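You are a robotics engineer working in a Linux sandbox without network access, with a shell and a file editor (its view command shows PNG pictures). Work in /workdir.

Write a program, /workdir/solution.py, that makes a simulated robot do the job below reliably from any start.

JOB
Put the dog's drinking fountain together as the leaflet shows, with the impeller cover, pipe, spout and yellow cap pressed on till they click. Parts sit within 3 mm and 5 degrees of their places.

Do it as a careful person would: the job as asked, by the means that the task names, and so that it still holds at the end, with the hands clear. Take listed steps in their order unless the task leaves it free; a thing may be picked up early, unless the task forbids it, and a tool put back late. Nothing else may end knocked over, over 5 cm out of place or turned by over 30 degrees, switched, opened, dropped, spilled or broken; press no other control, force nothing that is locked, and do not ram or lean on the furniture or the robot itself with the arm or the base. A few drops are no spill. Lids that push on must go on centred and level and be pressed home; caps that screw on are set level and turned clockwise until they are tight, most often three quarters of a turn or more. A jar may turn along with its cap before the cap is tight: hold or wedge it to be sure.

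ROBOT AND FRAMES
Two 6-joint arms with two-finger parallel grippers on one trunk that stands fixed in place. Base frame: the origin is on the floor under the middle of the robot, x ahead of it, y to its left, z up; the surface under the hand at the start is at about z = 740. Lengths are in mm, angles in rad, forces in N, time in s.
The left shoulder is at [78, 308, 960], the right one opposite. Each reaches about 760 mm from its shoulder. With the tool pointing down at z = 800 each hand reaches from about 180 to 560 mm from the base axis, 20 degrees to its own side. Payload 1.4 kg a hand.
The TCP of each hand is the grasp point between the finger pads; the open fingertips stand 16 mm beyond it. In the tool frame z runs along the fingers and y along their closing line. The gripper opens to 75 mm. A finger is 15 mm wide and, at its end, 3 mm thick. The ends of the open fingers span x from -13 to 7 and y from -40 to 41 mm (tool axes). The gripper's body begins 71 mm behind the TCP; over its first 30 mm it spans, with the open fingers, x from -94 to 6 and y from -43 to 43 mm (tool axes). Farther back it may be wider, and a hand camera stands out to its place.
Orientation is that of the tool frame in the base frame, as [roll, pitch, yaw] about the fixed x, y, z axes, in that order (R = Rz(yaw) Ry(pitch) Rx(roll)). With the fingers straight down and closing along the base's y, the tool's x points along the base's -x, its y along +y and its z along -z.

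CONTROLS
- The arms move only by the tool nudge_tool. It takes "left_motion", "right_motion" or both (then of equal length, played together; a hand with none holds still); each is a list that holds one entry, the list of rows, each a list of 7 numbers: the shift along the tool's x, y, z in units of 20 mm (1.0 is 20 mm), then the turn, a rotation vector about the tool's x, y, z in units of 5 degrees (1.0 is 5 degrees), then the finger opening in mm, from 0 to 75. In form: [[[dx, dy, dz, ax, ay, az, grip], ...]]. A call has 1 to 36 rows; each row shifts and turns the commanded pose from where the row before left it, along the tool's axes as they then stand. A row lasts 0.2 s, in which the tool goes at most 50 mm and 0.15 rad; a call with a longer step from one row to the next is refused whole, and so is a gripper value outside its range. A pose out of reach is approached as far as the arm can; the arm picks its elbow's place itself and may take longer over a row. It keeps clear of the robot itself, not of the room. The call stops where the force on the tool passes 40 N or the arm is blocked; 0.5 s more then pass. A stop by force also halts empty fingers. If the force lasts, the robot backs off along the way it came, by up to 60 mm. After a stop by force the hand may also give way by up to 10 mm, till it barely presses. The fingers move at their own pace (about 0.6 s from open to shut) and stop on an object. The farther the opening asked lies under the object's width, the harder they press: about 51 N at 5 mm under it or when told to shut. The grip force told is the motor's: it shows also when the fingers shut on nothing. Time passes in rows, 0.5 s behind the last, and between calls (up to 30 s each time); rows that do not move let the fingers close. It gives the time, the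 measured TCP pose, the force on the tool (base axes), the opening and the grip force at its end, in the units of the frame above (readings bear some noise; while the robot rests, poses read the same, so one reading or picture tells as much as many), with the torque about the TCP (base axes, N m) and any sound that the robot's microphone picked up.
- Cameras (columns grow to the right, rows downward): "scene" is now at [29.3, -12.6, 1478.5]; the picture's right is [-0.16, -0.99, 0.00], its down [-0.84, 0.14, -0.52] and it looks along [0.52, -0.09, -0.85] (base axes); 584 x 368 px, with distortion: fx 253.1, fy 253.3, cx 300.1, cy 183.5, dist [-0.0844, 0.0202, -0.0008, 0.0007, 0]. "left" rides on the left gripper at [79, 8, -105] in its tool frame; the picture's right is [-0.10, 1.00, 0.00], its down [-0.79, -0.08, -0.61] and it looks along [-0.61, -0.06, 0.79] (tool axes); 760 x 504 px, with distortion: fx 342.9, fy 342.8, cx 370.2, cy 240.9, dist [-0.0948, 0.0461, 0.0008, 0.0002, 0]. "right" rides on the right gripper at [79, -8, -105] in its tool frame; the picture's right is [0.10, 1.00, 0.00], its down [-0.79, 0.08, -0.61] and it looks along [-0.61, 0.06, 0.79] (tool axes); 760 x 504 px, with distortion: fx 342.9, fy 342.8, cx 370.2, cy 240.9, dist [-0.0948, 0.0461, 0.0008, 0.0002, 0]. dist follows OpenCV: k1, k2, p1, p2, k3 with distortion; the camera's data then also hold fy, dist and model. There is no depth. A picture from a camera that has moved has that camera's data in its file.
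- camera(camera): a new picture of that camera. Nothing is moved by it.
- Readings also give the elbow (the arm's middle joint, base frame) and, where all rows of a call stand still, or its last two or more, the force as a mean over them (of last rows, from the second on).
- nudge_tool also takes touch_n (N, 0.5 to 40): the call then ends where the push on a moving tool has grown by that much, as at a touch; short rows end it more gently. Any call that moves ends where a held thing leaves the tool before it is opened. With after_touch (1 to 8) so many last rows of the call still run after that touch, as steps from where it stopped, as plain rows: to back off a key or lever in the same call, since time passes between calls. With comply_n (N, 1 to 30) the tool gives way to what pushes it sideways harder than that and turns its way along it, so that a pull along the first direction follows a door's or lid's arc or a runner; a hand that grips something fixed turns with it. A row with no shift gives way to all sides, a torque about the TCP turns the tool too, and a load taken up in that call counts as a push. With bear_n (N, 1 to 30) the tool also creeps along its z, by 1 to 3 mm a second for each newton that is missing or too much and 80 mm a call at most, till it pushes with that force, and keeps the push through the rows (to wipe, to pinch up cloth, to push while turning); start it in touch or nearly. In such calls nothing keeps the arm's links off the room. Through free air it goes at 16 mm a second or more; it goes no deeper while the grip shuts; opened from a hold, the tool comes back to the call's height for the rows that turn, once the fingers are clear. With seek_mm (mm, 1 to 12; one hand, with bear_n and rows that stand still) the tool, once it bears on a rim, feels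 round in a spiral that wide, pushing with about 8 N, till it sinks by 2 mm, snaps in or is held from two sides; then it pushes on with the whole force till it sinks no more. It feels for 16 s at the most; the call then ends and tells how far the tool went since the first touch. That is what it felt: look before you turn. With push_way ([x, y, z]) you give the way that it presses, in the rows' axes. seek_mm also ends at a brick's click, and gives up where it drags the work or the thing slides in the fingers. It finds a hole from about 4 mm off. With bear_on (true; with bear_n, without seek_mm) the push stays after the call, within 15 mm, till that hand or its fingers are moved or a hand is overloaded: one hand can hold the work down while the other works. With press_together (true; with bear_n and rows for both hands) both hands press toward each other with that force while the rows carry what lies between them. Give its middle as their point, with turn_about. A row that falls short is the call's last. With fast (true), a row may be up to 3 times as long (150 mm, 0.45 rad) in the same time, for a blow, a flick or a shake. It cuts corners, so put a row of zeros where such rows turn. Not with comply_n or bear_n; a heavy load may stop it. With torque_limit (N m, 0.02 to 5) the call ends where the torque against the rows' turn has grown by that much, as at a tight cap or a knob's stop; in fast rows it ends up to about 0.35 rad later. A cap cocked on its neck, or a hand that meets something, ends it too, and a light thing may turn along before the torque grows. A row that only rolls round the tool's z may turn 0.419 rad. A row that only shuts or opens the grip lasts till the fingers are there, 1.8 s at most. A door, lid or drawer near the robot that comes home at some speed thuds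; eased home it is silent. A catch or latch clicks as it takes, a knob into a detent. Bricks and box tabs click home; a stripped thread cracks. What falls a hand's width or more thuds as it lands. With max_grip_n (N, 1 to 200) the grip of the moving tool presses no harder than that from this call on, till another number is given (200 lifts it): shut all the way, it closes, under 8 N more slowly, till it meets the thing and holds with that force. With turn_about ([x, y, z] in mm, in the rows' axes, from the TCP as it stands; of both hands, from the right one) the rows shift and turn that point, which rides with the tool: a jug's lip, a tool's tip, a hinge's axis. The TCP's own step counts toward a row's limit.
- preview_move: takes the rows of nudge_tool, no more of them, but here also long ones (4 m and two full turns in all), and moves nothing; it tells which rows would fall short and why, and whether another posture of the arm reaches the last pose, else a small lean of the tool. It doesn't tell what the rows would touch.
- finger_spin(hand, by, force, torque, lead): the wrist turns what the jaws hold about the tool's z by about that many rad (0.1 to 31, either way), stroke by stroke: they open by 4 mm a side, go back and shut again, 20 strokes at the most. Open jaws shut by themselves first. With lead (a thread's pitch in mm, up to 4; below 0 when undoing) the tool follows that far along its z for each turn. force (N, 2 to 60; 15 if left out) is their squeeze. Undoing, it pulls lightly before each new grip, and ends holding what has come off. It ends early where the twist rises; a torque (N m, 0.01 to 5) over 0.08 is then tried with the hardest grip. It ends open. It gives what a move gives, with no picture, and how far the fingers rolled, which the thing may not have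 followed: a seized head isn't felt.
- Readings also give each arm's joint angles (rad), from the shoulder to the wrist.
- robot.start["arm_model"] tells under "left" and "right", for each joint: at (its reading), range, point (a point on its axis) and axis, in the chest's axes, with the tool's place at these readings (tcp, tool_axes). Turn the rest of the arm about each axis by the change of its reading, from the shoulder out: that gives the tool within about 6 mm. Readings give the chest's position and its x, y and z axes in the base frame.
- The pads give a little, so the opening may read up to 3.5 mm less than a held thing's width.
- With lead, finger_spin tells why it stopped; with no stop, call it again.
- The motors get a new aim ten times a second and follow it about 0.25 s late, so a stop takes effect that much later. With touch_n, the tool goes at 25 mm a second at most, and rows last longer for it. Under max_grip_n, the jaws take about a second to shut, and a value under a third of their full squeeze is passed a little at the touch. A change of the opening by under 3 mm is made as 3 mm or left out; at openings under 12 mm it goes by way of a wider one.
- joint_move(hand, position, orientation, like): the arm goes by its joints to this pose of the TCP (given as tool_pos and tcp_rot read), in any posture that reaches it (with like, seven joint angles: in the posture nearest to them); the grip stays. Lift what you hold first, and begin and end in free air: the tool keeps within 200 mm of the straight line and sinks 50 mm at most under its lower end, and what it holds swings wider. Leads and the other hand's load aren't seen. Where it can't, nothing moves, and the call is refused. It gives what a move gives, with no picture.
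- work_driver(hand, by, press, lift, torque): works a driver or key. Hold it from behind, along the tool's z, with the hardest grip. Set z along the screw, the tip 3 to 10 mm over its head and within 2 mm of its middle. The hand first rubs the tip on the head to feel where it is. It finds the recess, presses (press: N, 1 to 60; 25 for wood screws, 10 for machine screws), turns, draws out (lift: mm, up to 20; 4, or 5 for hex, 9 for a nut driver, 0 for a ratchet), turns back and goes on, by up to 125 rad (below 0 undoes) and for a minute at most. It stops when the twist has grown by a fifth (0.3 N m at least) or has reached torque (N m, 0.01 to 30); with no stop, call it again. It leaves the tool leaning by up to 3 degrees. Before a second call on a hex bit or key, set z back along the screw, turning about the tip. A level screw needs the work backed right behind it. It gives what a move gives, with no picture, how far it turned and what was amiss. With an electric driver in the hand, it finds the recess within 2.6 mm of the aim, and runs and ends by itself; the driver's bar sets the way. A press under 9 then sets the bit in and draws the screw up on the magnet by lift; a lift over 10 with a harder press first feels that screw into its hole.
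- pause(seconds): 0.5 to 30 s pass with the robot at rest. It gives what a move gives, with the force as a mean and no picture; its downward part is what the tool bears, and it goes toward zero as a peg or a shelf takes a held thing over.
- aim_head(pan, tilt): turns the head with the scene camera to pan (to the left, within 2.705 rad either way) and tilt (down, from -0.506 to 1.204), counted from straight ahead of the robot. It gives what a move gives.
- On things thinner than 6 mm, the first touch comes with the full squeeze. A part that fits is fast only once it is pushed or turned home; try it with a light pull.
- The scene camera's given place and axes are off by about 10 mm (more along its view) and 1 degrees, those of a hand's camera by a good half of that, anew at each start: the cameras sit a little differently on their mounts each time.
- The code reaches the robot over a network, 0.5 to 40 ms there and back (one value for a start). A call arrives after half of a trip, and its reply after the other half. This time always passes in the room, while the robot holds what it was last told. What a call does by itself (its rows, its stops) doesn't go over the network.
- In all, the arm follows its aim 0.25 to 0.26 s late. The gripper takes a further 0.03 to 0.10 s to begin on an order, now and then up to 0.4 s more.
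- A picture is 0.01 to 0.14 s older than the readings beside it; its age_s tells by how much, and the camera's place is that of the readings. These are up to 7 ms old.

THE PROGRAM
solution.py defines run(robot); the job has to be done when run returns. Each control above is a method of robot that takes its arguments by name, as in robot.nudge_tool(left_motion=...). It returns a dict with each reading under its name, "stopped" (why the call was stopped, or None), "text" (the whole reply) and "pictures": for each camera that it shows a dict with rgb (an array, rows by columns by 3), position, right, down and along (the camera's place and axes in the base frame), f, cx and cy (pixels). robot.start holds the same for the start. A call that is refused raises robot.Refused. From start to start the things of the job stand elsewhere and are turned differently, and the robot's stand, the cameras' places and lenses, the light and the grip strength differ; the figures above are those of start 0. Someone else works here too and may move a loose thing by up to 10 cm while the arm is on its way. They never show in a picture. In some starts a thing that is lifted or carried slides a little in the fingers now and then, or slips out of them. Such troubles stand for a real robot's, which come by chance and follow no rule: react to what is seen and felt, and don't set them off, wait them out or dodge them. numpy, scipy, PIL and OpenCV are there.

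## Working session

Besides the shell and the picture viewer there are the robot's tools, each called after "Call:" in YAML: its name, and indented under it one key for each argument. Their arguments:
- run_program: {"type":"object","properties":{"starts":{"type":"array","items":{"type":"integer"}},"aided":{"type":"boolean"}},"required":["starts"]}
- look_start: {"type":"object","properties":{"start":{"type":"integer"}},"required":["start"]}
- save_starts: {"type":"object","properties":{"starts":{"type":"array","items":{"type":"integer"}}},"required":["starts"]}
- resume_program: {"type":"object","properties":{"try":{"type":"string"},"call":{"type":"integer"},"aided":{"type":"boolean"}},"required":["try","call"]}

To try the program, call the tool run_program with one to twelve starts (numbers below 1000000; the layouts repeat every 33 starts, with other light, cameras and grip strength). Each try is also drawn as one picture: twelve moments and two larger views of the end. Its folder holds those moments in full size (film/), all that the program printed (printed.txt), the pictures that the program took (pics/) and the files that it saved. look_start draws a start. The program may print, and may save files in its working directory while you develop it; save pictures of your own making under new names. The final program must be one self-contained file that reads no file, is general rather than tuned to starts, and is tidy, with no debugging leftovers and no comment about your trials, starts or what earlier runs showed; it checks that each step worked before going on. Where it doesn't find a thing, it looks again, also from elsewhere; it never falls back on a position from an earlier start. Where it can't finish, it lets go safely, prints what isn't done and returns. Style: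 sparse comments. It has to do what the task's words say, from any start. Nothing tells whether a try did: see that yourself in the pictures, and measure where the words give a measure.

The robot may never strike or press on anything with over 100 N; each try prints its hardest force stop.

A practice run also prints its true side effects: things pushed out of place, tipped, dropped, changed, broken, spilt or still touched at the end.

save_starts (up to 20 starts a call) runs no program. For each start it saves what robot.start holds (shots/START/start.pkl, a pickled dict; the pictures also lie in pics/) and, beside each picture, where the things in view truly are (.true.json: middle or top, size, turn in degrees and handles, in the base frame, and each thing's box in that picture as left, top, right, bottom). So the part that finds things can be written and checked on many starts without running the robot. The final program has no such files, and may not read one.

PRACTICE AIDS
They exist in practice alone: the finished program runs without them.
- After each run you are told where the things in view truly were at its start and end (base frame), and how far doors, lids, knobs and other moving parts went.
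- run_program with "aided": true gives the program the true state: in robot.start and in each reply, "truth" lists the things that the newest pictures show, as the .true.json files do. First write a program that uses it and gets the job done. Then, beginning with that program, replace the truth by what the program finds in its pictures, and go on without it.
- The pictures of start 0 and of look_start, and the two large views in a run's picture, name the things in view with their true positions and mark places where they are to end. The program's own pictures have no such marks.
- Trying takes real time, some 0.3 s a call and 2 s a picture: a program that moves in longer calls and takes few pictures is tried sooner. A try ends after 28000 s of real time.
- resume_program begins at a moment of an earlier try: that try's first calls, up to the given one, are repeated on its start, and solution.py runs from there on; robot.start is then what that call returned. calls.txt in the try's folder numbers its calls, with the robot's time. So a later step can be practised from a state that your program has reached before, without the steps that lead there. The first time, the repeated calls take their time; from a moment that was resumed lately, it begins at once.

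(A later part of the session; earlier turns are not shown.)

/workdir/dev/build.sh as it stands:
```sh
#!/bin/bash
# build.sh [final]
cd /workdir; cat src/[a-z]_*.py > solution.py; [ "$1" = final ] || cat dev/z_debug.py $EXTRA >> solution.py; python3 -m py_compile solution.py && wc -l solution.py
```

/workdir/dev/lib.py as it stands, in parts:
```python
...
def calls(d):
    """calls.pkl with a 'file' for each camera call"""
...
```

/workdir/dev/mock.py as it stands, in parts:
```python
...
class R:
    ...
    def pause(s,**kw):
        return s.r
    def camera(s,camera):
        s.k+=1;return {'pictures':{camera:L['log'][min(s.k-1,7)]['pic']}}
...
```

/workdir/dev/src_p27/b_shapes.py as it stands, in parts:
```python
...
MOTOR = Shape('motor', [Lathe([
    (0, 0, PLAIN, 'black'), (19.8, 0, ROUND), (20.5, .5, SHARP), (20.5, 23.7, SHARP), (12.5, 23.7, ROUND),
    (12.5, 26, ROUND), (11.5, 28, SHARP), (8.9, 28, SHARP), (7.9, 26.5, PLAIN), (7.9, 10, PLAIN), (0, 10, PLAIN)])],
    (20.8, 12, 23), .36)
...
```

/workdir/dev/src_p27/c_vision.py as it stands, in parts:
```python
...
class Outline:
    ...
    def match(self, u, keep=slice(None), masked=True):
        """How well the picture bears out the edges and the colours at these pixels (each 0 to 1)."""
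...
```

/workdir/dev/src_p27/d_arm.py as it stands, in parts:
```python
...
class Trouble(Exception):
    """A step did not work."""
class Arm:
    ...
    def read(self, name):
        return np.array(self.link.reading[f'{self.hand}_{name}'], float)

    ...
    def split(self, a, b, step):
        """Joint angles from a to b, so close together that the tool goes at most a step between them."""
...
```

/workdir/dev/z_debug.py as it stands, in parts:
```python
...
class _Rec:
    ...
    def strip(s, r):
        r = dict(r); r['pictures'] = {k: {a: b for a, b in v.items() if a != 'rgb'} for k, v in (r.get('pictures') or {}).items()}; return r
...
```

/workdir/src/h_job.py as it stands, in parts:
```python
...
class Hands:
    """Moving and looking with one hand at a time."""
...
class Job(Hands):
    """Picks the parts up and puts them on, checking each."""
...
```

View /tmp/p.png

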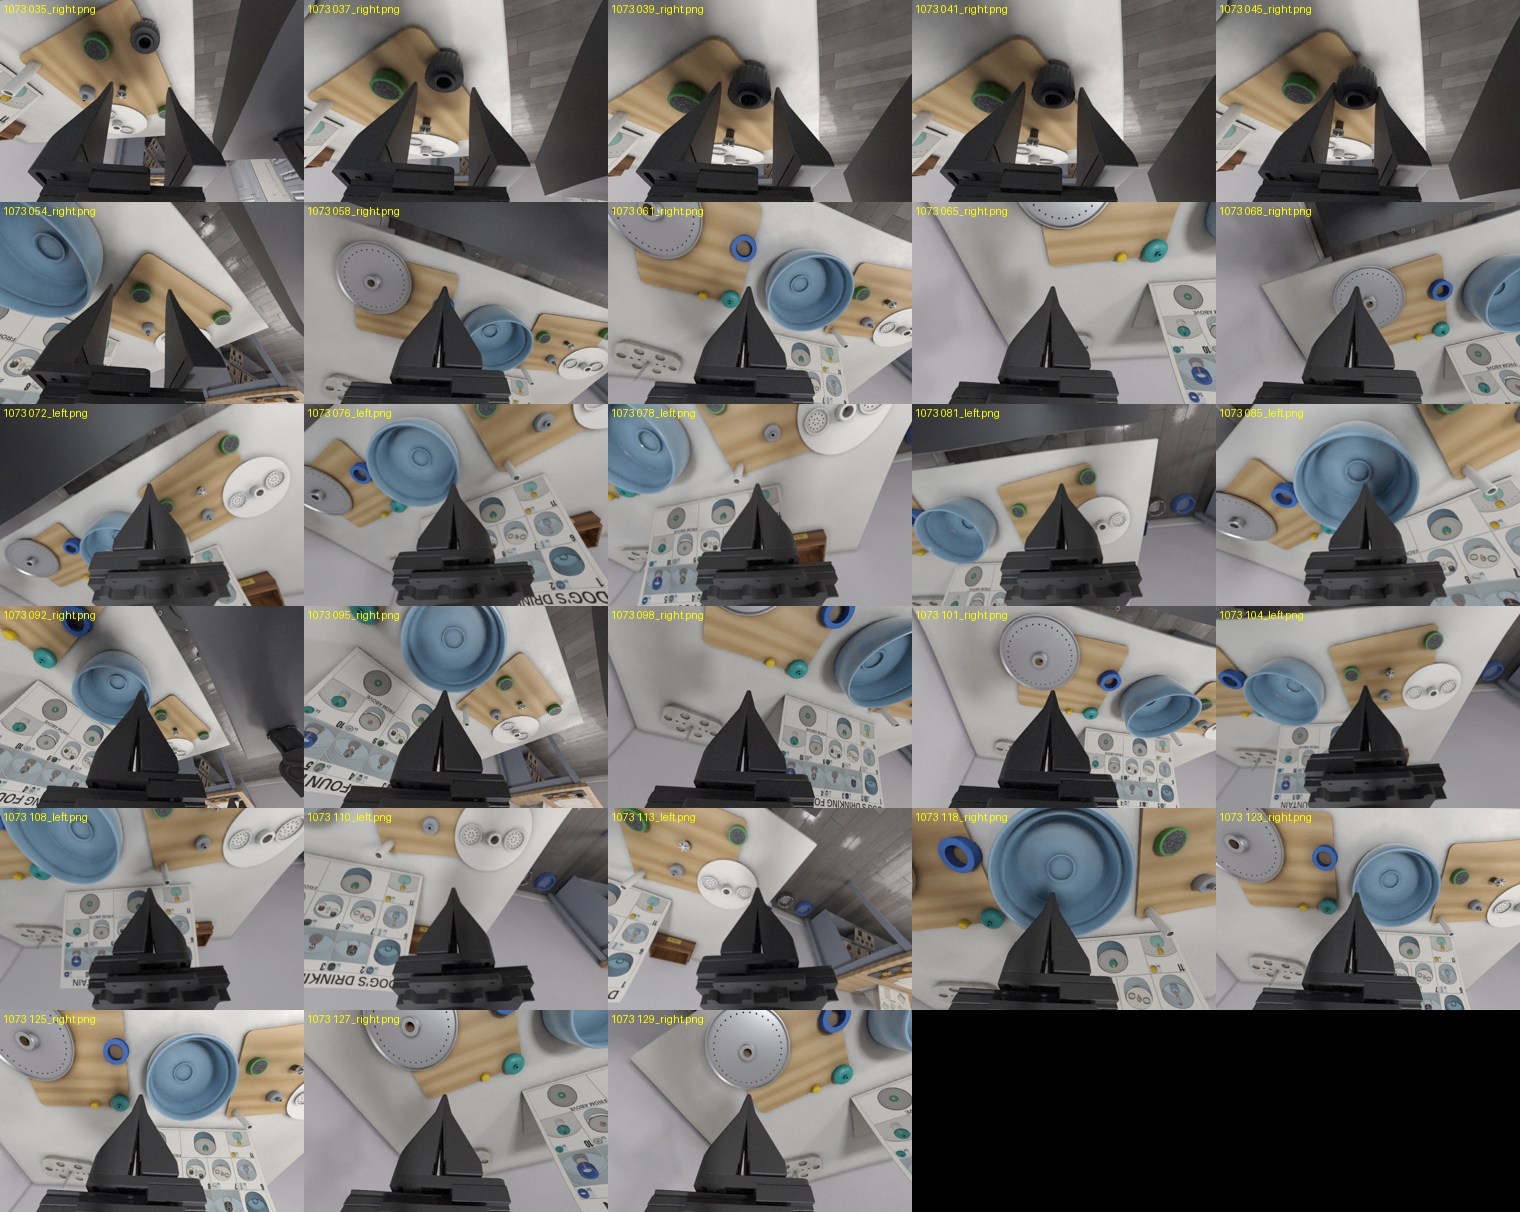

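```bash
cd /workdir && cat src/g_plan.py; cat dev/lg.sh; cat > dev/z_stop.py <<'EOF'
def _stop(s, p): raise Trouble('dev stop')
Hands.search = _stop
_asm = Job.assemble
def _asm2(s, p):
    if p.shape is not MOTOR: raise Trouble('dev stop')
    return _asm(s, p)
Job.assemble = _asm2
EOF
EXTRA=dev/z_stop.py bash dev/build.sh
```

```text
# ---------------------------------------------------------------- planning

class Step:
    """How a part goes on: onto which host, how high on it, over what stroke, and how hard it is held and pushed.

    top is the radius and height at which fingertips can press on it; short is how far above its seat it is let go;
    a part that threads slides down the pipe."""

    def __init__(self, host, height, stroke, force, push, top, clicks=False, short=0., threads=False):
        self.host, self.height, self.stroke, self.force, self.push = host, height, stroke, force, push
        self.top, self.clicks, self.short, self.threads = top, clicks, short, threads
        self.tight = push > 7


STEPS = {
    MOTOR: Step(BASIN, 8., 9, 40, 17, (15.5, 23.7)),
    IMPELLER: Step(MOTOR, 10., 18, 20, 12, (3, 28)),
    COVER: Step(MOTOR, 24.3, 7, 50, 17, (9.5, 19), clicks=True),
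    RING: Step(COVER, -.5, 19, 8, 7, (21, 24), short=12.),
    PIPE: Step(COVER, 19., 12, 50, 17, (5.8, 77), clicks=True),
    PLATE: Step(BASIN, 66., 62, 50, 7, (19, 3.8), threads=True),
    FILTER: Step(PLATE, 3.8, 6, 25, 17, (16, 18)),
    DISH: Step(BASIN, 86., 42, 50, 7, (22, 8.2), threads=True),
    SPOUT: Step(PIPE, 64.7, 12, 50, 17, (9, 19.8), clicks=True),
    CAP: Step(SPOUT, 20., 8, 50, 17, (3, 16), clicks=True),
}


class Move:
    """One pick and one set-down: the hand, its pose on the part, and the spot unless it is the part's seat."""

    def __init__(self, cost=np.inf, hand=None, grasp=None, spot=None):
        self.cost, self.hand, self.grasp, self.spot = cost, hand, grasp, spot

    def __lt__(self, other):
        return self.cost < other.cost


class Planner:
    SPINS = np.array([turn(2, a) for a in np.arange(24) * np.pi / 12])
    LEANS = np.array([0, 7, 14, 21, 28, 35, 42, 49, -10, -20, -30]) * DEG
    ODD_LEANS = np.outer([42, 49, 56, 63, 75, 90, 105, 120, 135, 143, 151], [1, -1]).ravel() * DEG
    RELAY, SLACKS = 1.2, (1.5, 3.5, 6.)

    def __init__(self, scene):
        self.scene, self.slack = scene, self.SLACKS[0]

    @staticmethod
    def opening(shape, gap):
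        return min(2 * (shape.grip[0] + gap), 75)

    @staticmethod
    def grasp(shape, lean, depth=None):
        """The tool's pose on a part, leaning by so much from its axis, with the pads on its band."""
        _, low, high = shape.grip
        R = turn(1, -lean)[:3, :3] @ DOWN
        depth = depth or min((high - low) / 2, 8)
        tips = [R[2] @ [x, 0, depth] for x in (-6, 7)]
        z = low - min(tips) if abs(lean) < 65 * DEG else min((low + high) / 2, shape.height - 3.5 - max(tips))
        return frame(R, UP * z + R @ [0, 0, depth - TIP])

    def clearance(self, T, width, skip=None):
        """By how much the hand keeps its least margins at T, and by how much it misses comfortable ones."""
        points = hand_points(round(width))
        X, far = app(T, points), norm(points - [0, 0, TIP]).clip(0, 130)
        gap = np.minimum(X[:, 2] - TABLE, 25)
        if self.scene.leaflet is not None:
            gap = np.minimum(gap, LEAFLET.distance(app(inv(self.scene.leaflet), X)) - .07 * far)
        for body in self.scene.bodies():
            near = norm(X - body.centre) < body.shape.reach + 15
            near &= X[:, 2] < body.centre[2] + min(body.shape.reach, 60) + 15
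            if body is not skip and near.any():
                gap[near] = np.minimum(gap[near], body.shape.distance(app(inv(body.T), X[near])))
        return (gap - 1.2 - .03 * far).min(), (1 + .1 * far - gap).max().clip(0)

    def best(self, hand, T, grasp, width, rise, skip=None):
        """The cheapest turn of a grasp about the axis of a part at T: cost and grasp."""
        tool = self.scene.tools[hand]
        held = skip is not None and skip.parent is tool
        grasps = turn(2, np.arctan2(T[2, 1], T[2, 0])) @ self.SPINS @ grasp
        poses = T @ grasps
        q, room = tool.joints(poses)
        room = np.minimum(room, tool.joints(shift(0, 0, rise) @ poses)[1] + .02)
        costs = 8 * (.16 - room).clip(0) + 1.2 * abs(q[:, 4] - np.pi / 2) + .2 * abs(q[:, 5]) ** 2 + abs(poses[:, 2, 1])
        costs[(room < .04 - .025 * held) | (poses[:, 2, 2] > -.5)] = np.inf
        found = np.inf, None
        for k in np.argsort(costs):
            if costs[k] >= found[0]:
                break
            clear, tight = self.clearance(poses[k], width, skip)
            cost = costs[k] + .12 * tight + 2 * max(-clear, 0)
            if cost < found[0] and clear > -self.slack - 2 * held:
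                found = cost, grasps[k]
        return found

    def host(self, part):
        return next(body for body in self.scene.bodies() if body.shape is STEPS[part.shape].host)

    def seat(self, part):
        """Where the part belongs."""
        host, x = self.host(part), 0.
        if part.shape is FILTER:
            taken = [other.local[0, 3] for other in self.scene.parts if other.parent is host and other is not part]
            x = -np.sign(taken[0]) * SEAT_OFFSET if taken else SEAT_OFFSET
        return aligned(host.T @ shift(x, 0, STEPS[part.shape].height))

    def setting(self, hand, part, spot, grasp):
        """Cost and grasp for setting a part down on a spot, or on its seat."""
        step = STEPS[part.shape]
        T, rise = (shift(0, 0, step.short) @ self.seat(part), step.stroke + 14) if spot is None else (spot, 25)
        cost, turned = self.best(hand, T, grasp, self.opening(part.shape, 4), rise, part)
        return cost + 1.5 * (spot is None and step.clicks) * (np.pi - tilt(grasp)), turned

    def leg(self, part, grasps, goals, known):
        """The best move from where the part is to one of the goals (cost, spot); known keeps each grasp's best goal."""
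        best = Move()
        for k, (cost, hand, grasp) in enumerate(grasps):
            cost += .4 * part.tried[hand, round(grasp[2, 2], 2)]
            if cost < best.cost and goals:
                taking, turned = self.best(hand, part.T, grasp, self.opening(part.shape, 6), 35)
                if cost + taking < best.cost:
                    if k not in known:
                        known[k] = min(Move(extra + self.setting(hand, part, spot, grasp)[0], spot=spot)
                                       for extra, spot in goals)
                    best = min(best, Move(cost + taking + known[k].cost, hand, turned, known[k].spot))
        return best

    def first_leg(self, part, grasps, goals, stops):
        """The first move toward a goal: straight there, or by a stop (how it will rest, and goals that lead there)."""
        known, here, between_goals = {}, part.local, []
        direct = self.leg(part, grasps, goals, known)
        if direct.cost < self.RELAY + .4:
            return direct
        for part.local, ways in stops:
            rest = self.RELAY + self.leg(part, grasps, goals, known).cost
            between_goals += [(rest + extra, spot) for extra, spot in ways if rest < direct.cost]
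        part.local = here
        return min(direct, self.leg(part, grasps, between_goals, {}))

    def spots(self, part, reach):
        """Free level places, best first, for arms that each want it within some reach."""
        scene, radius = self.scene, part.shape.radius
        xy = scene.GRID[::3, ::3][scene.firm[::3, ::3]]
        ring = part.shape.drum()[:16, :2] / radius
        floor, inner = scene.floor(xy), scene.floor(xy[:, None] + ring * (min(radius, 30) + 10))
        level = (inner == floor[:, None]).all(1) & (scene.floor(xy[:, None] + ring * (radius + 8)).max(1) == floor)
        room = np.min([norm(xy - other.centre[:2]) - other.shape.radius - radius for other in scene.bodies()
                       if other is not part and other.shape is not BOARD], 0)
        cost = (60 - room).clip(0) * .6 + .01 * norm(xy - scene.basin.T[:2, 3])
        for hand, (near, far) in reach.items():
            distance = norm(xy - scene.tools[hand].chain.base)
            cost += (distance - far).clip(0) + (near - distance).clip(0)
        cost[~level | (room < 14)] = np.inf
        while np.isfinite(cost).any():
            yield xy[cost.argmin()]
            cost[norm(xy - xy[cost.argmin()]) < 45] = np.inf

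    def plan(self, part):
        """The next move for a loose part, with the hand's margins cut only as far as need be."""
        for self.slack in self.SLACKS:
            move = self.righting(part) if tilt(part.T) > 40 * DEG else self.carrying(part)
            if move.hand:
                break
        return move

    def carrying(self, part):
        """A move that takes a standing part to its seat, or to where the other arm reaches it."""
        shape, leans = part.shape, self.LEANS
        if tilt(part.T) > 20 * DEG:
            leans = np.r_[leans, np.array([53, 56, 59]) * DEG]
        grasps = [(max(lean, -1.5 * lean), hand, self.grasp(shape, lean)) for hand in HANDS for lean in leans]
        spots = [shape.resting(xy, self.scene.floor(xy))
                 for xy in islice(self.spots(part, {hand: (250, 440) for hand in HANDS}), 5)]
        return self.first_leg(part, grasps, [(0, None)], [(spot, [(0, spot)]) for spot in spots])

    def tamping(self, part):
        """The hand, and its pose on an upright part, that presses on it best with the fingertips."""
        (radius, height), moves = STEPS[part.shape].top, []
        for lean in self.LEANS:
            R = turn(1, -lean)[:3, :3] @ DOWN
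            touch = frame(R, UP * height - R @ [.5 - np.clip(60 * R[2, 0], -6.5, 6.5), 0, TIP])
            for hand in HANDS:
                cost, turned = self.best(hand, aligned(part.T), touch, 2 * radius, 20, part)
                moves.append(Move(cost + 3 * abs(lean), hand, turned))
        return min(moves)

    def nearest(self, part):
        return min(HANDS, key=lambda hand: norm(part.T[:2, 3] - self.scene.tools[hand].chain.base))

    def refuge(self, hand, part):
        """A spot on which the hand can set its load down, upright or else as it hangs."""
        for R in (np.eye(3), part.T[:3, :3]):
            for xy in islice(self.spots(part, {hand: (280, 420)}), 8):
                spot = part.shape.resting(xy, self.scene.floor(xy), R)
                if self.setting(hand, part, spot, inv(part.local))[1] is not None:
                    return spot
        raise Trouble('there is no room to set it down')

    def righting(self, part):
        """A move that sets a fallen part upright, or lays it so that the next can; let go askew, it tips further."""
        shape, hand, profile = part.shape, self.nearest(part), part.shape.lathes[0].a
        depths, across = ((0, 4.5), (1, 1.5)), shift(*shape.middle) @ turn(1, -np.pi / 2)
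        grasps = [(cost, hand, self.grasp(shape, lean, depth)) for cost, depth in depths for lean in self.ODD_LEANS]
        if shape.height < 2 * shape.grip[0] and not shape.soft:  # a short part can also be taken by its ends
            grasps += [(cost + 2.5, hand, across @ shift(0, 0, depth - TIP) @ turn(2, side * np.pi / 2))
                       for cost, depth in depths for side in (1, -1)]
        places, yaws = list(islice(self.spots(part, {hand: (330, 410)}), 3)), np.arange(12) * np.pi / 6
        slack = .5 * np.arctan2(profile[profile[:, 1] < 1, 0].max(), shape.height / 2)

        def spot(xy, yaw, angle):
            return shape.resting(xy, self.scene.floor(xy), (turn(2, yaw) @ turn(1, angle))[:3, :3])
        goals = [(f, spot(xy, yaw, f * slack)) for xy in places for f in (0, .5, 1) for yaw in yaws[:12 if f else 1]]
        stops = [(spot(xy, yaw, shape.lying), [(f, spot(xy, yaw, shape.lying + f * 20 * DEG)) for f in (0, .5, 1)])
                 for xy in places[:2] for yaw in yaws]
        return self.first_leg(part, grasps, goals, stops)

    def viewpoint(self, hand, xy, height, lean, heading=0.):
        away = xy - self.scene.tools[hand].chain.base
        return pointing([*xy, TABLE + height], .6 * np.arctan2(away[1], away[0]) + heading, lean * DEG)

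    def vantage(self, hand, X):
        """A pose from which the hand's camera has a near view of a point, clear of the fingers."""
        tool, mount = self.scene.tools[hand], self.scene.cameras[hand].local

        def flaw(T):
            T = tool.truly(self.route(hand, T)[-1])
            x, y, z = app(inv(T @ mount), X)
            return np.hypot(x, y + .25 * z) / max(z, 1) + z / 600 + 3 * max(.15 - tool.joints(T)[1], 0)
        stands = [(X[:2] + back * unit(tool.chain.base - X[:2]), lean)
                  for back, lean in ((50, 5), (130, 20), (15, -5), (-20, -15), (-70, -30))]
        return min((self.viewpoint(hand, xy, 150, lean, heading) for xy, lean in stands for heading in (0, .6, -.6)),
                   key=flaw)

    def raised(self, hand, T, z):
        """Joint angles that put the hand about over T at height z, drawn in or out as far as need be."""
        tool = self.scene.tools[hand]
        inward = unit(np.r_[tool.chain.base - T[:2, 3], 0])
        q, room = tool.joints(np.array([shift(*(inward * d + UP * (z - T[2, 3]))) @ T
                                        for d in sorted(range(-63, 140, 7), key=abs)]))
        free = np.flatnonzero(room > .02)
        q = q[free[0] if len(free) else room.argmax()]
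        return q.clip(tool.chain.limits[:, 0] + .02, tool.chain.limits[:, 1] - .02)

    def route(self, hand, T, load=None):
        """Joint angles that lead over everything on the table, to above T."""
        tool, bodies = self.scene.tools[hand], self.scene.bodies()
        top = max([TABLE + 92] + [app(body.T, body.shape.drum())[:, 2].max() for body in bodies
                                  if body.shape is not BOARD and body is not load])
        points = np.vstack([hand_points(75), *([app(load.local, load.shape.drum())] if load else [])])
        z = top + 28 - min((points @ pose[2, :3]).min() for pose in (tool.T, T))
        first, last = self.raised(hand, tool.T, max(z, tool.T[2, 3])), self.raised(hand, T, max(z, T[2, 3]))
        path = list(np.linspace(first, last, 2 + int(abs(last - first)[1:3].max() / .3)))
        for i, q in enumerate(path[1:-1], 1):
            pose = tool.truly(q)
            path[i] = self.raised(hand, pose, max(pose[2, 3], top + 28 - (points @ pose[2, :3]).min()))
        return path
#!/bin/bash
# lg.sh run [from-pattern] [n lines]
grep -v '^  File\|^    ' /workdir/runs/$1/log.txt | awk -v p="${2:-survey}" 'f||$0~p{f=1;print}' | head -${3:-60} | sed 's/  */ /g;s/\[ /[/g;s/ \]/]/g' | cut -c1-${4:-150}
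2144 solution.py
```

Call:
run_program:
  starts: [1073,1079]

```text
start 1073: the program ran to its end; ended at 87 s after 58 calls; force stops 0; side effects: none; picture: runs/064_start1073/film.png
truly, at the start (base frame, mm): fountain basin middle [383.0, -41.0, 786.0], turned 176.0 degrees; pump motor middle [271.0, 144.0, 763.0], turned 146.0 degrees; pump impeller middle [351.0, 246.0, 763.0], turned -65.0 degrees; foam ring middle [339.0, -207.0, 761.0], turned 153.0 degrees; filter plate middle [426.0, 381.0, 761.0], turned -81.0 degrees; carbon filter middle [273.0, 347.0, 758.0], turned 15.0 degrees; carbon filter middle [351.0, 142.0, 758.0], turned -125.0 degrees; drinking dish middle [322.0, -402.0, 762.0], turned -31.0 degrees; impeller cover middle [434.0, 237.0, 764.0], turned 44.0 degrees; riser pipe middle [495.0, 146.0, 788.0], turned -82.0 degrees; dome spout middle [481.0, -205.0, 763.0], turned -165.0 degrees; spout cap middle [491.0, -280.0, 757.0], turned -124.0 degrees; drying board middle [380.0, 240.0, 744.0], turned -82.0 degrees; drying board middle [376.0, -321.0, 744.0], turned -87.0 degrees; leaflet middle [671.0, 24.0, 873.0], turned -90.0 degrees
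truly, at the end (base frame, mm): fountain basin middle [383.0, -41.0, 786.0], turned 176.0 degrees; pump motor middle [382.0, -41.0, 762.0], turned 113.0 degrees; pump impeller middle [351.0, 246.0, 763.0], turned -65.0 degrees; foam ring middle [339.0, -207.0, 761.0], turned 153.0 degrees; filter plate middle [426.0, 381.0, 761.0], turned -81.0 degrees; carbon filter middle [273.0, 347.0, 758.0], turned 15.0 degrees; carbon filter middle [351.0, 142.0, 758.0], turned -125.0 degrees; drinking dish middle [322.0, -402.0, 762.0], turned -31.0 degrees; impeller cover middle [434.0, 237.0, 764.0], turned 44.0 degrees; riser pipe middle [495.0, 146.0, 788.0], turned -82.0 degrees; dome spout middle [481.0, -205.0, 763.0], turned -165.0 degrees; spout cap middle [491.0, -280.0, 757.0], turned -124.0 degrees; drying board middle [376.0, -321.0, 744.0], turned -87.0 degrees; drying board middle [380.0, 240.0, 744.0], turned -82.0 degrees
Stopped (dev stop). Not put on: impeller, impeller cover, foam ring, pipe, filter plate, carbon filter, carbon filter, dish, spout, yellow cap

start 1079: the program ran to its end; ended at 13 s after 11 calls; force stops 0; side effects: none; picture: runs/064_start1079/film.png
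truly, at the start (base frame, mm): fountain basin middle [411.0, -34.0, 786.0], turned 44.0 degrees; pump motor middle [379.0, 161.0, 763.0], turned -84.0 degrees; pump impeller middle [374.0, 212.0, 763.0], turned -128.0 degrees; foam ring middle [318.0, -282.0, 761.0], turned 97.0 degrees; filter plate middle [487.0, 389.0, 761.0], turned 103.0 degrees; carbon filter middle [335.0, 379.0, 758.0], turned -43.0 degrees; carbon filter middle [494.0, 239.0, 758.0], turned -111.0 degrees; drinking dish middle [507.0, -458.0, 760.0], turned -110.0 degrees; impeller cover middle [509.0, 170.0, 764.0], turned -84.0 degrees; riser pipe middle [574.0, 177.0, 788.0], turned -84.0 degrees; dome spout middle [527.0, -231.0, 763.0], turned -90.0 degrees; spout cap middle [451.0, -294.0, 757.0], turned -33.0 degrees; drying board middle [463.0, 276.0, 744.0], turned -84.0 degrees; drying board middle [433.0, -336.0, 744.0], turned -90.0 degrees; leaflet middle [740.0, -65.0, 873.0], turned -89.0 degrees
truly, at the end (base frame, mm): fountain basin middle [411.0, -34.0, 786.0], turned 44.0 degrees; pump motor middle [379.0, 161.0, 763.0], turned -84.0 degrees; pump impeller middle [374.0, 212.0, 763.0], turned -128.0 degrees; foam ring middle [318.0, -282.0, 761.0], turned 97.0 degrees; filter plate middle [487.0, 389.0, 761.0], turned 103.0 degrees; carbon filter middle [335.0, 379.0, 758.0], turned -43.0 degrees; carbon filter middle [494.0, 239.0, 758.0], turned -111.0 degrees; drinking dish middle [507.0, -458.0, 760.0], turned -110.0 degrees; impeller cover middle [509.0, 170.0, 764.0], turned -84.0 degrees; riser pipe middle [574.0, 177.0, 788.0], turned -84.0 degrees; dome spout middle [527.0, -231.0, 763.0], turned -90.0 degrees; spout cap middle [451.0, -294.0, 757.0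], turned -33.0 degrees; drying board middle [433.0, -336.0, 744.0], turned -90.0 degrees; drying board middle [463.0, 276.0, 744.0], turned -84.0 degrees
Stopped (the arm was held up). Not put on: motor, impeller, impeller cover, foam ring, pipe, filter plate, carbon filter, carbon filter, dish, spout, yellow cap
```

```bash
cd /workdir && bash dev/build.sh final; cat runs/064_start1073/log.txt | cut -c1-220; echo; cat runs/064_start1079/log.txt | cut -c1-220; python - <<'EOF'
import pickle,numpy as np
np.set_printoptions(suppress=True,precision=3,linewidth=200)
L=pickle.load(open('runs/064_start1079/calls.pkl','rb'))
for i,(n,kw,r) in enumerate(L):
    if n=='camera': continue
    print(i,n,r['time_s'],len(kw.get('right_motion',[[]])[0]),r['right_joint angles'],r['right_tool_pos'],r['right_ft_force'],r.get('_aim',{}).get('right'),r.get('_sag',{}).get('right'))
print(L[8][2]['text'])
print(L[9][2]['text'][:600])
print([ (j['range']) for j in L[0][2]['arm_model']['right']['joints']] if 'joints' in L[0][2]['arm_model']['right'] else L[0][2]['arm_model']['right'])
EOF
cat src/a_geo.py | sed -n 60,154p
```

```text
2040 solution.py
 tour #0 t0
survey #25 t24 cpu 30 basin [381.1 -42.7 786. ] t0.0 s0.54; motor [269.9 143.1 762.5] t0.9 s0.52; impeller [350.5 245.2 763.5] t0.9 s0.57; cover [433.7 236.  763.9] t0.4 s0.55; ring [ 336.5 -208.9  761.3] t0.4 s0.80; pip
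== motor #25 t24
 plan right cost 0.4 lean 14 seat
  look #29 t61 w53.6 motor [267.2 144.1 763.6] t1.0 s0.55 | boa72 mot55!40 imp49!45 cov58!20 pip55 pla63!23 fil62!22 fil80!19
 settle motor [267.2 144.1 763.6] t1.0 s0.55
 plan right cost 0.4 lean 14 seat
  look #31 t63 w53.6 motor [267.4 143.  763.6] t1.1 s0.49 | boa82 mot49 imp52 pip65 pla62 fil65 fil68
  look #33 t64 w53.6 motor [267.4 142.4 763.7] t1.0 s0.48 | boa77 mot48 imp50 pla81 fil66
  look #35 t65 w53.6 motor [267.3 142.1 763.8] t1.0 s0.47 | boa76 mot47 imp52 pla77 fil58
 took #37 t67 w40.0
  look #39 t68 w40.0 motor [265.5 139.  782.3] t1.7 s0.54 | boa83 mot54 cov67 pip70 pla66 fil64
  look #42 t72 w40.0 motor [381.2 -43.1 874.7] t0.2 s0.48 seat[  0.   -0.3 112.7] | bas67 boa56 mot48 imp58 cov66 pla69 fil77 fil63 spo75
  look #44 t73 w40.0 motor [380.4 -43.1 784.6] t0.3 s0.39 seat[-0.8 -0.4 22.6] | bas51 mot39 pla66 fil59
  look #46 t74 w40.0 motor [381.4 -42.3 779.4] t0.2 s0.41 seat[ 0.3  0.5 17.4] | bas52 mot41 pla64 fil61
  look #48 t75 w40.0 motor [381.4 -42.1 774.3] t0.4 s0.35 seat[ 0.4  0.7 12.3] | bas49 mot35 pla67
  slid #49 t76 F[-1.  -2.1  3.3] w40.0 off[0.3 0.3 5. ] tilt0.4 miss [0.3 0.1 6.5]
  push [-0. -0. -7.] #50 t78 F[ 0.9 -0.1  7.9] w40.0 off[ 0.3 -0.5  3.2] tilt0.1
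  push [ -0.  -0. -12.] #51 t78 F[-1.7 -1.7  9.1] w40.0 off[ 0.2 -1.3 -1.3] tilt0.1
  push [ -0.  -0. -17.] #52 t80 F[-0.3 -0.1 15.5] w40.0 off[ 0.1 -1.5 -1.6] tilt0.2
  relax #53 t81 F[-1.2 -1.6 -1.5] w40.0 off[ 1.  -0.6 -0.1] tilt0.1
  look #54 t81 w40.0 motor [382.  -43.2 761.7] t0.2 s0.35 MISS1 seat[ 0.3  0.3 -0.3] | bas48 -mot
 recapture motor [381.7 -43.4 762. ] t0.4 s0.35 MISS1
 release #54 t81
  look #57 t84 w49.9 motor [381.5 -43.  761.8] t0.4 s0.42 seat[ 0.1  0.2 -0.1] | bas50 mot42 pla65 fil60
 OK #57 t84 motor [381.5 -43.  761.8] t0.4 s0.42 [ 0.1  0.2 -0.1] 47/56 TRUE None
 TROUBLE dev stop #57 t84
end cpu 34 #58 t87

 tour #0 t0
 STOPS #8 t9 [ 0.5  0.9 -1.6 10.5  0.4 -0.1] [-153.6  142.1]
 TROUBLE the arm was held up #9 t10
end cpu 1 #11 t13
0 start 0.0 0 [0.564, 0.309, 0.0, 1.44, 1.368, 1.573, 0.564] [319.2, -109.1, 986.1] [0.2, 0.4, 0.1] None None
1 nudge_tool 1.2 1 [0.564, 0.309, 0.0, 1.44, 1.367, 1.574, 0.564] [319.2, -108.9, 986.1] [-0.1, -0.6, 0.5] [0.563 0.309 1.44  1.367 1.573 0.563] [0. 0. 0. 0. 0. 0.]
2 joint_move 2.0 0 [0.564, 0.309, 0.0, 1.44, 1.367, 1.574, 0.564] [319.2, -108.9, 986.1] [0.2, -1.1, 0.3] [0.565 0.306 1.442 1.365 1.576 0.564] [0. 0. 0. 0. 0. 0.]
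3 nudge_tool 3.5 5 [0.592, -0.026, 0.0, 1.819, 1.262, 1.593, 0.222] [258.7, -159.5, 985.6] [3.5, 2.0, 0.6] [0.565 0.306 1.442 1.365 1.576 0.564] [0. 0. 0. 0. 0. 0.]
5 nudge_tool 5.5 7 [0.494, 0.585, 0.0, 1.042, 1.431, 1.59, 0.183] [401.8, -110.6, 983.1] [-5.5, -2.3, -2.8] [ 0.588 -0.03   1.822  1.256  1.594  0.214] [-0.003  0.002 -0.001 -0.001 -0.002 -0.002]
6 pause 6.6 0 [0.494, 0.585, 0.0, 1.042, 1.428, 1.59, 0.183] [402.2, -110.3, 983.3] [-1.7, 0.0, -0.9] [0.49  0.585 1.043 1.436 1.582 0.183] [-0.003  0.002 -0.001 -0.001 -0.002 -0.002]
8 nudge_tool 8.9 9 [-0.243, 0.703, 0.0, 0.841, 1.424, 1.559, -0.091] [479.2, -406.0, 983.7] [-7.6, 3.1, -4.8] [0.49  0.585 1.043 1.436 1.582 0.183] [-0.002 -0.001  0.001  0.001 -0.003  0.001]
9 joint_move 9.7 0 [-0.246, 0.702, 0.0, 0.848, 1.412, 1.553, -0.091] [480.7, -407.0, 982.6] [6.5, -1.6, 2.8] [-0.245  0.7    0.847  1.422  1.556 -0.089] [-0.002 -0.001  0.001  0.001 -0.003  0.001]
10 nudge_tool 12.1 9 [-0.538, -0.099, 0.0, 1.881, 1.274, 1.553, -0.201] [249.1, -419.5, 986.5] [3.1, -1.1, 1.5] [-0.245  0.7    0.847  1.422  1.556 -0.089] [-0.002 -0.001  0.001  0.001 -0.003  0.001]
11 pause 13.1 0 [-0.539, -0.098, 0.0, 1.881, 1.274, 1.553, -0.201] [248.7, -419.7, 986.3] [0.4, -0.1, 1.0] [-0.542 -0.103  1.892  1.261  1.55  -0.202] [-0.002 -0.001  0.001  0.001 -0.003  0.001]
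time_s: 8.9
left_tool_pos: [297.4, 150.7, 985.8]
left_tcp_rot: [-3.133, 0.003, 3.14]
left_ft_force: [-0.3, 0.2, -0.6]
left_wrist_torque: [-0.01, -0.02, 0.0]
left_width: 75.0
left_finger_force: 0.0
left_joint angles: [0.485, 0.171, 0.0, 1.618, 1.347, 1.564, 0.482]
left_elbow: [116.9, 270.1, 1220.0]
right_tool_pos: [479.2, -406.0, 983.7]
right_tcp_rot: [-3.138, 0.175, 2.99]
right_ft_force: [-7.6, 3.1, -4.8]
right_wrist_torque: [-0.11, -0.34, -0.03]
right_width: 0.0
right_finger_force: 43.2
right_joint angles: [-0.243, 0.703, 0.0, 0.841, 1.424, 1.559, -0.091]
right_elbow: [245.0, -346.1, 1160.9]
right joints allow a turn about the tool's z of: [2.094, -1.92]
chest position: [0.1, 0.0, 960.1]
chest axes: [[1.0, 0.0, 0.0], [0.0, 1.0, 0.0], [0.0, 0.0, 1.0]]
head pan, tilt: [0.192, 1.066]
time_s: 9.7
left_tool_pos: [297.5, 150.9, 985.8]
left_tcp_rot: [-3.133, 0.003, 3.14]
left_ft_force: [0.3, -0.4, -0.2]
left_wrist_torque: [-0.04, 0.01, -0.01]
left_width: 75.0
left_finger_force: 0.0
left_joint angles: [0.483, 0.171, 0.0, 1.618, 1.347, 1.564, 0.482]
left_elbow: [116.9, 270.1, 1220.0]
right_tool_pos: [480.7, -407.0, 982.6]
right_tcp_rot: [-3.142, 0.182, 2.987]
right_ft_force: [6.5, -1.6, 2.8]
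right_wrist_torque: [-0.04, 0.1, 0.04]
right_width: 0.0
right_finger_force: 42.9
right_joint angles: [-0.246, 0.702, 0.0, 0.848, 1.412, 1.553, -0.091]
right_elbow: [244.9, -346.1, 1162.0]
ch
{'at': [0.56322, 0.30857, 0.0, 1.43955, 1.36747, 1.57324, 0.56287], 'range': [[-2.58309, 3.01942], [-1.53589, 2.05949], [0.0, 0.0], [0.03491, 3.05433], [-1.53589, 1.53589], [0.03491, 3.10669], [-2.05949, 2.05949]], 'point': [[60.0, -300.0, -40.9], [76.9, -289.3, 0.0], [76.9, -289.3, 0.0], [144.7, -246.5, 251.5], [357.5, -112.1, 267.4], [392.6, -90.0, 194.4], [360.0, -110.6, 158.1]], 'axis': [[0.0, 0.0, 1.0], [-0.534, 0.8455, 0.0], [0.0, 0.0, 0.0], [-0.534, 0.8455, 0.0], [-0.534, 0.8455, 0.0], [-0.8452, -0.5338, -0.026], [0.0233, 0.0118, -0.9997]], 'slides': [False, False, False, False, False, False, False], 'tcp': [319.1, -109.1, 26.1], 'tool_axes': [[-0.9997, -0.0002, -0.0233], [-0.0005, 0.9999, 0.0118], [0.0233, 0.0118, -0.9997]]}
    return X @ T[:3, :3].T + T[:3, 3]


def nudged(T, x):
    """T shifted by x[:3] and turned about its own origin by x[3:], in the outer axes."""
    return frame(rod(x[3:]) @ T[:3, :3], T[:3, 3] + x[:3])


def between(A, B):
    return np.r_[B[:3, 3] - A[:3, 3], rotvec(B[:3, :3] @ A[:3, :3].T)]


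def lever(d):
    """Carries a small motion over to a point that lies d away."""
    A = np.eye(6)
    A[:3, 3:] = -skew(d)
    return A


def tilt(T):
    return np.arccos(np.clip(T[2, 2], -1, 1))


def aligned(T, axis=UP):
    """T turned the shortest way till its z lies along axis."""
    c = np.cross(T[:3, 2], axis)
    if norm(c) < 1e-9:
        c = T[:3, 0] * 1e-9
    return frame(rod(c / norm(c) * np.arctan2(norm(c), T[:3, 2] @ axis)) @ T[:3, :3], T[:3, 3])


def pointing(p, heading, lean):
    """Tool pose with the fingers down, leaning forward along the heading."""
    return shift(*p) @ turn(2, heading) @ turn(1, -lean) @ frame(DOWN)


class Chain:
    """Kinematics of one arm: a yaw joint, three pitch joints and a two-joint wrist."""
    JOINTS = [0, 1, 3, 4, 5, 6]

    def __init__(self, start, hand):
        m = start['arm_model'][hand]
        self.limits = np.array(m['range'])[self.JOINTS]
        self.axes = np.array(m['axis'])[self.JOINTS]
        self.points = np.array(m['point'])[self.JOINTS] + start['chest position']
        self.home = frame(Rotation.from_matrix(np.array(m['tool_axes']).T).as_matrix(),
                          np.add(m['tcp'], start['chest position']))
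        self.home, self.axes, self.points = self.links(-np.array(m['at'])[self.JOINTS])
        self.axes, self.home[:3, :3] = np.rint(self.axes), np.rint(self.home[:3, :3])
        self.points[1:, 1] = self.points[0, 1]
        self.points[4] = self.points[5] = self.points[5, 0], self.points[0, 1], self.points[5, 2]
        self.base = self.points[0, :2]

    def links(self, q):
        T, axes, points = np.eye(4), [], []
        for a, p, angle in zip(self.axes, self.points, q):
            axes.append(T[:3, :3] @ a)
            points.append(app(T, p))
            R = rod(unit(a) * angle)
            T = T @ frame(R, p - R @ p)
        return T @ self.home, np.array(axes), np.array(points)

    def fk(self, q):
        return self.links(q)[0]

    def jacobian(self, q):
        T, axes, points = self.links(q)
        return np.vstack([np.cross(axes, T[:3, 3] - points).T, axes.T])

    def ik(self, T, offsets=0.):
        """Joint angles for one pose or a stack of them, and the room (rad) to the nearest limit."""
        P, side = self.points, self.axes[0, 2]
        R = T[..., :3, :3]
        w = T[..., :3, 3] + R @ app(inv(self.home), P[5]) - [*self.base, P[1, 2]]
        yaw = np.arctan2(w[..., 1], w[..., 0])
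        ahead = np.cos(yaw)[..., None] * R[..., 0, :] + np.sin(yaw)[..., None] * R[..., 1, :]
        across = np.cos(yaw) * R[..., 1, 2] - np.sin(yaw) * R[..., 0, 2]
        pitch = np.arctan2(ahead[..., 2], R[..., 2, 2]) % (2 * np.pi)
        pin = np.cos(pitch)[..., None] * ahead - np.sin(pitch)[..., None] * R[..., 2, :]
        upper, fore, palm = (complex(*(P[j] - P[i])[[2, 0]]) for i, j in ((1, 2), (2, 3), (3, 5)))
        goal = w[..., 2] + 1j * (np.hypot(w[..., 0], w[..., 1]) - P[1, 0] + P[0, 0]) - palm * np.exp(1j * pitch)
        c = (abs(goal) ** 2 - abs(upper) ** 2 - abs(fore) ** 2) / (2 * abs(upper * fore))
        bend = np.arccos(np.clip(c, -1, 1))
        elbow = bend - np.angle(fore / upper)
        shoulder = np.angle(goal / (upper + fore * np.exp(1j * elbow)))
        q = np.stack([side * yaw, shoulder, elbow, pitch - shoulder - elbow, np.arccos(np.clip(side * across, -1, 1)),
                      np.arctan2(-side * pin[..., 1], pin[..., 0])], -1) - offsets
        room = np.minimum(q - self.limits[:, 0], self.limits[:, 1] - q).min(-1)
        return q, np.min([room, np.where(c < 1, bend / 2, 1 - c) - 0.15, (self.body_gap(T) - 6) / 200], 0)

    def body_gap(self, T):
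        """How far the gripper and its camera stay from the shelf that the arms stand on, and from the arm's foot."""
        palm, camera = (T[..., :3, :3] @ p + T[..., :3, 3] - self.points[1] for p in ([-35, 0, -53], [86, 0, -121]))
        shelf = [np.hypot((p[..., 0] - 61).clip(0), p[..., 2] + 126) - r for p, r in ((palm, 92), (camera, 42))]
        return np.min([*shelf, norm(camera + [20, 0, 6]) - 79], 0)
```

```bash
cd /workdir && cat > solution.py <<'EOF'
def run(robot):
    r = robot.start
    print({k: r.get(k) for k in ('time_s', 'stopped', 'heard', 'right_tool_pos', 'right_tcp_rot', 'right_width', 'right_finger_force', 'right_ft_force')})
    print(r['text'][-500:])
    robot.camera(camera='right')
    robot.camera(camera='scene')
    for _ in range(3):
        r = robot.pause(seconds=.5)
        print({k: r.get(k) for k in ('time_s', 'stopped', 'heard', 'right_width')})
        robot.camera(camera='right')
EOF
ls runs/063_start1073/film; python - <<'EOF'
import json,glob
for n in ('041','045','054'):
    f=glob.glob('/workdir/runs/063_start1073/pics/%s_*.json'%n)[0]; d=json.load(open(f)); print(n,{k:d[k] for k in d if k in('position','along','age_s')})
EOF
```

```text
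00_0s.png
01_24s.png
02_68s.png
03_97s.png
04_157s.png
05_224s.png
06_289s.png
07_410s.png
08_539s.png
09_672s.png
10_818s.png
11_1010s.png
041 {'position': [228.4, 47.4, 866.5], 'along': [0.3153, 0.7072, -0.6328], 'age_s': 0.02}
045 {'position': [228.0, 46.4, 885.3], 'along': [0.3137, 0.7056, -0.6354], 'age_s': 0.029}
054 {'position': [201.3, 19.9, 990.3], 'along': [0.5262, 0.4256, -0.7362], 'age_s': 0.033}
```

Call:
resume_program:
  try: "063_start1073"
  call: 39

```text
start 1073: the program ran to its end; ended at 75 s after 8 calls; force stops 0; side effects: fountain pump on the floor; picture: runs/065_start1073/film.png
truly, at the start (base frame, mm): fountain basin middle [383.0, -41.0, 786.0], turned 176.0 degrees; pump motor middle [271.0, 144.0, 763.0], turned 146.0 degrees; pump impeller middle [351.0, 246.0, 763.0], turned -65.0 degrees; foam ring middle [339.0, -207.0, 761.0], turned 153.0 degrees; filter plate middle [426.0, 381.0, 761.0], turned -81.0 degrees; carbon filter middle [273.0, 347.0, 758.0], turned 15.0 degrees; carbon filter middle [351.0, 142.0, 758.0], turned -125.0 degrees; drinking dish middle [322.0, -402.0, 762.0], turned -31.0 degrees; impeller cover middle [434.0, 237.0, 764.0], turned 44.0 degrees; riser pipe middle [495.0, 146.0, 788.0], turned -82.0 degrees; dome spout middle [481.0, -205.0, 763.0], turned -165.0 degrees; spout cap middle [491.0, -280.0, 757.0], turned -124.0 degrees; drying board middle [380.0, 240.0, 744.0], turned -82.0 degrees; drying board middle [376.0, -321.0, 744.0], turned -87.0 degrees; leaflet middle [671.0, 24.0, 873.0], turned -90.0 degrees
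truly, at the end (base frame, mm): fountain basin middle [383.0, -41.0, 786.0], turned 176.0 degrees; pump motor middle [107.0, 428.0, 14.0], turned -73.0 degrees; pump impeller middle [351.0, 246.0, 763.0], turned -65.0 degrees; foam ring middle [339.0, -207.0, 761.0], turned 153.0 degrees; filter plate middle [426.0, 381.0, 761.0], turned -81.0 degrees; carbon filter middle [273.0, 347.0, 758.0], turned 15.0 degrees; carbon filter middle [351.0, 142.0, 758.0], turned -125.0 degrees; drinking dish middle [322.0, -402.0, 762.0], turned -31.0 degrees; impeller cover middle [434.0, 237.0, 764.0], turned 44.0 degrees; riser pipe middle [495.0, 146.0, 788.0], turned -82.0 degrees; dome spout middle [481.0, -205.0, 763.0], turned -165.0 degrees; spout cap middle [491.0, -280.0, 757.0], turned -124.0 degrees; drying board middle [380.0, 240.0, 744.0], turned -82.0 degrees; leaflet middle [671.0, 24.0, 873.0], turned -90.0 degrees
{'time_s': 71.5, 'stopped': 'stopped in row 4 (right hand): the held thing left the tool; the commanded pose is now the measured one', 'heard': 'thud, thud', 'right_tool_pos': [292.0, 114.5, 896.1], 'right_tcp_rot': [3.133, 0.227, -2.16], 'right_width': 0.0, 'right_finger_force': 39.3, 'right_ft_force': [0.9, 0.4, -0.2]}
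ight_wrist_torque: [0.0, 0.0, -0.01]
right_width: 0.0
right_finger_force: 39.3
right_joint angles: [1.056, 0.812, 0.0, 1.005, 1.098, 1.578, 0.073]
right_elbow: [164.1, -116.2, 1142.0]
right joints allow a turn about the tool's z of: [1.92, -2.094]
chest position: [-0.0, 0.1, 960.0]
chest axes: [[1.0, 0.0, 0.0], [0.0, 1.0, 0.0], [0.0, 0.0, 1.0]]
head pan, tilt: [-0.082, 1.126]
heard: thud, thud
stopped in row 4 (right hand): the held thing left the tool; the commanded pose is now the measured one
{'time_s': 72.5, 'stopped': None, 'heard': None, 'right_width': 0.0}
{'time_s': 73.5, 'stopped': None, 'heard': None, 'right_width': 0.0}
{'time_s': 74.5, 'stopped': None, 'heard': None, 'right_width': 0.0}
```

```bash
cd /workdir && bash dev/build.sh final && python - <<'EOF'
import glob,re,os,pickle,numpy as np
rows=[];n=0
for d in sorted(glob.glob('runs/0[3-6]*')):
    f=d+'/log.txt'
    if not os.path.exists(f): continue
    t=open(f).read()
    if t.count('== foam ring')>2: continue
    n+=1
    cur=None;ev=[]
    for l in t.splitlines():
        if l.startswith('=='): cur=l.split('#')[0][3:].strip()
        m=re.match(r"  #(\d+) .*left the tool",l)
        if m: ev.append((cur,int(m.group(1)),'thud' in l))
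    if ev:
        try: L=pickle.load(open(d+'/calls.pkl','rb'))
        except Exception: L=None
        p=open(d+'/printed.txt').read().strip()[:60]
        for cur,k,th in ev:
            pos=''
            if L:
                for e in L[max(k-2,0):k+2]:
                    s=e[2].get('stopped')
                    if s and 'left the tool' in s:
                        h='right' if 'right hand' in s else 'left'; pos=np.round(e[2][h+'_tool_pos']).astype(int).tolist()
            print(d[5:],cur,k,'thud' if th else '-',pos,p)
print(n)
EOF
```

```text
2040 solution.py
030_start219 dish 321 thud [534, -482, 942] 
030_start219 dish 342 - [543, -499, 899] 
031_start222 dish 292 - [471, -428, 910] 
031_start229 filter plate 191 - [485, 353, 796] 
031_start229 filter plate 210 - [476, 353, 910] 
033_start234 dish 287 - [562, -468, 917] 
033_start235 dish 274 - [442, -347, 942] 
033_start238 motor 34 thud [360, 101, 903] 
034_start303 motor 33 - [365, 81, 796] 
034_start309 dish 316 - [487, -405, 802] 
045_start316 yellow cap 404 - [456, -239, 789] Stopped (yellow cap: there is no way to take it). Not put on
045_start319 motor 32 - [286, 152, 811] 
048_start324 filter plate 162 - [499, 332, 926] 
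048_start326 foam ring 133 - [383, -28, 816] 
051_start338 motor 38 - [310, 119, 801] 
051_start342 dish 336 thud [507, -327, 931] 
054_start1016 filter plate 190 thud [540, 229, 931] Stopped (carbon filter: it does not go home). Not put on: ca
054_start1024 foam ring 171 - [521, -72, 817] 
055_start1027 filter plate 180 - [525, 412, 914] 
060_start1029 foam ring 175 - [500, -69, 835] ring failed 0 foam ring: there is no way to take it
060_start1029 foam ring 191 - [499, -71, 811] ring failed 0 foam ring: there is no way to take it
060_start1029 foam ring 194 - [499, -70, 838] ring failed 0 foam ring: there is no way to take it
060_start1029 foam ring 208 - [497, -68, 806] ring failed 0 foam ring: there is no way to take it
060_start1029 foam ring 211 - [497, -66, 830] ring failed 0 foam ring: there is no way to take it
117
```

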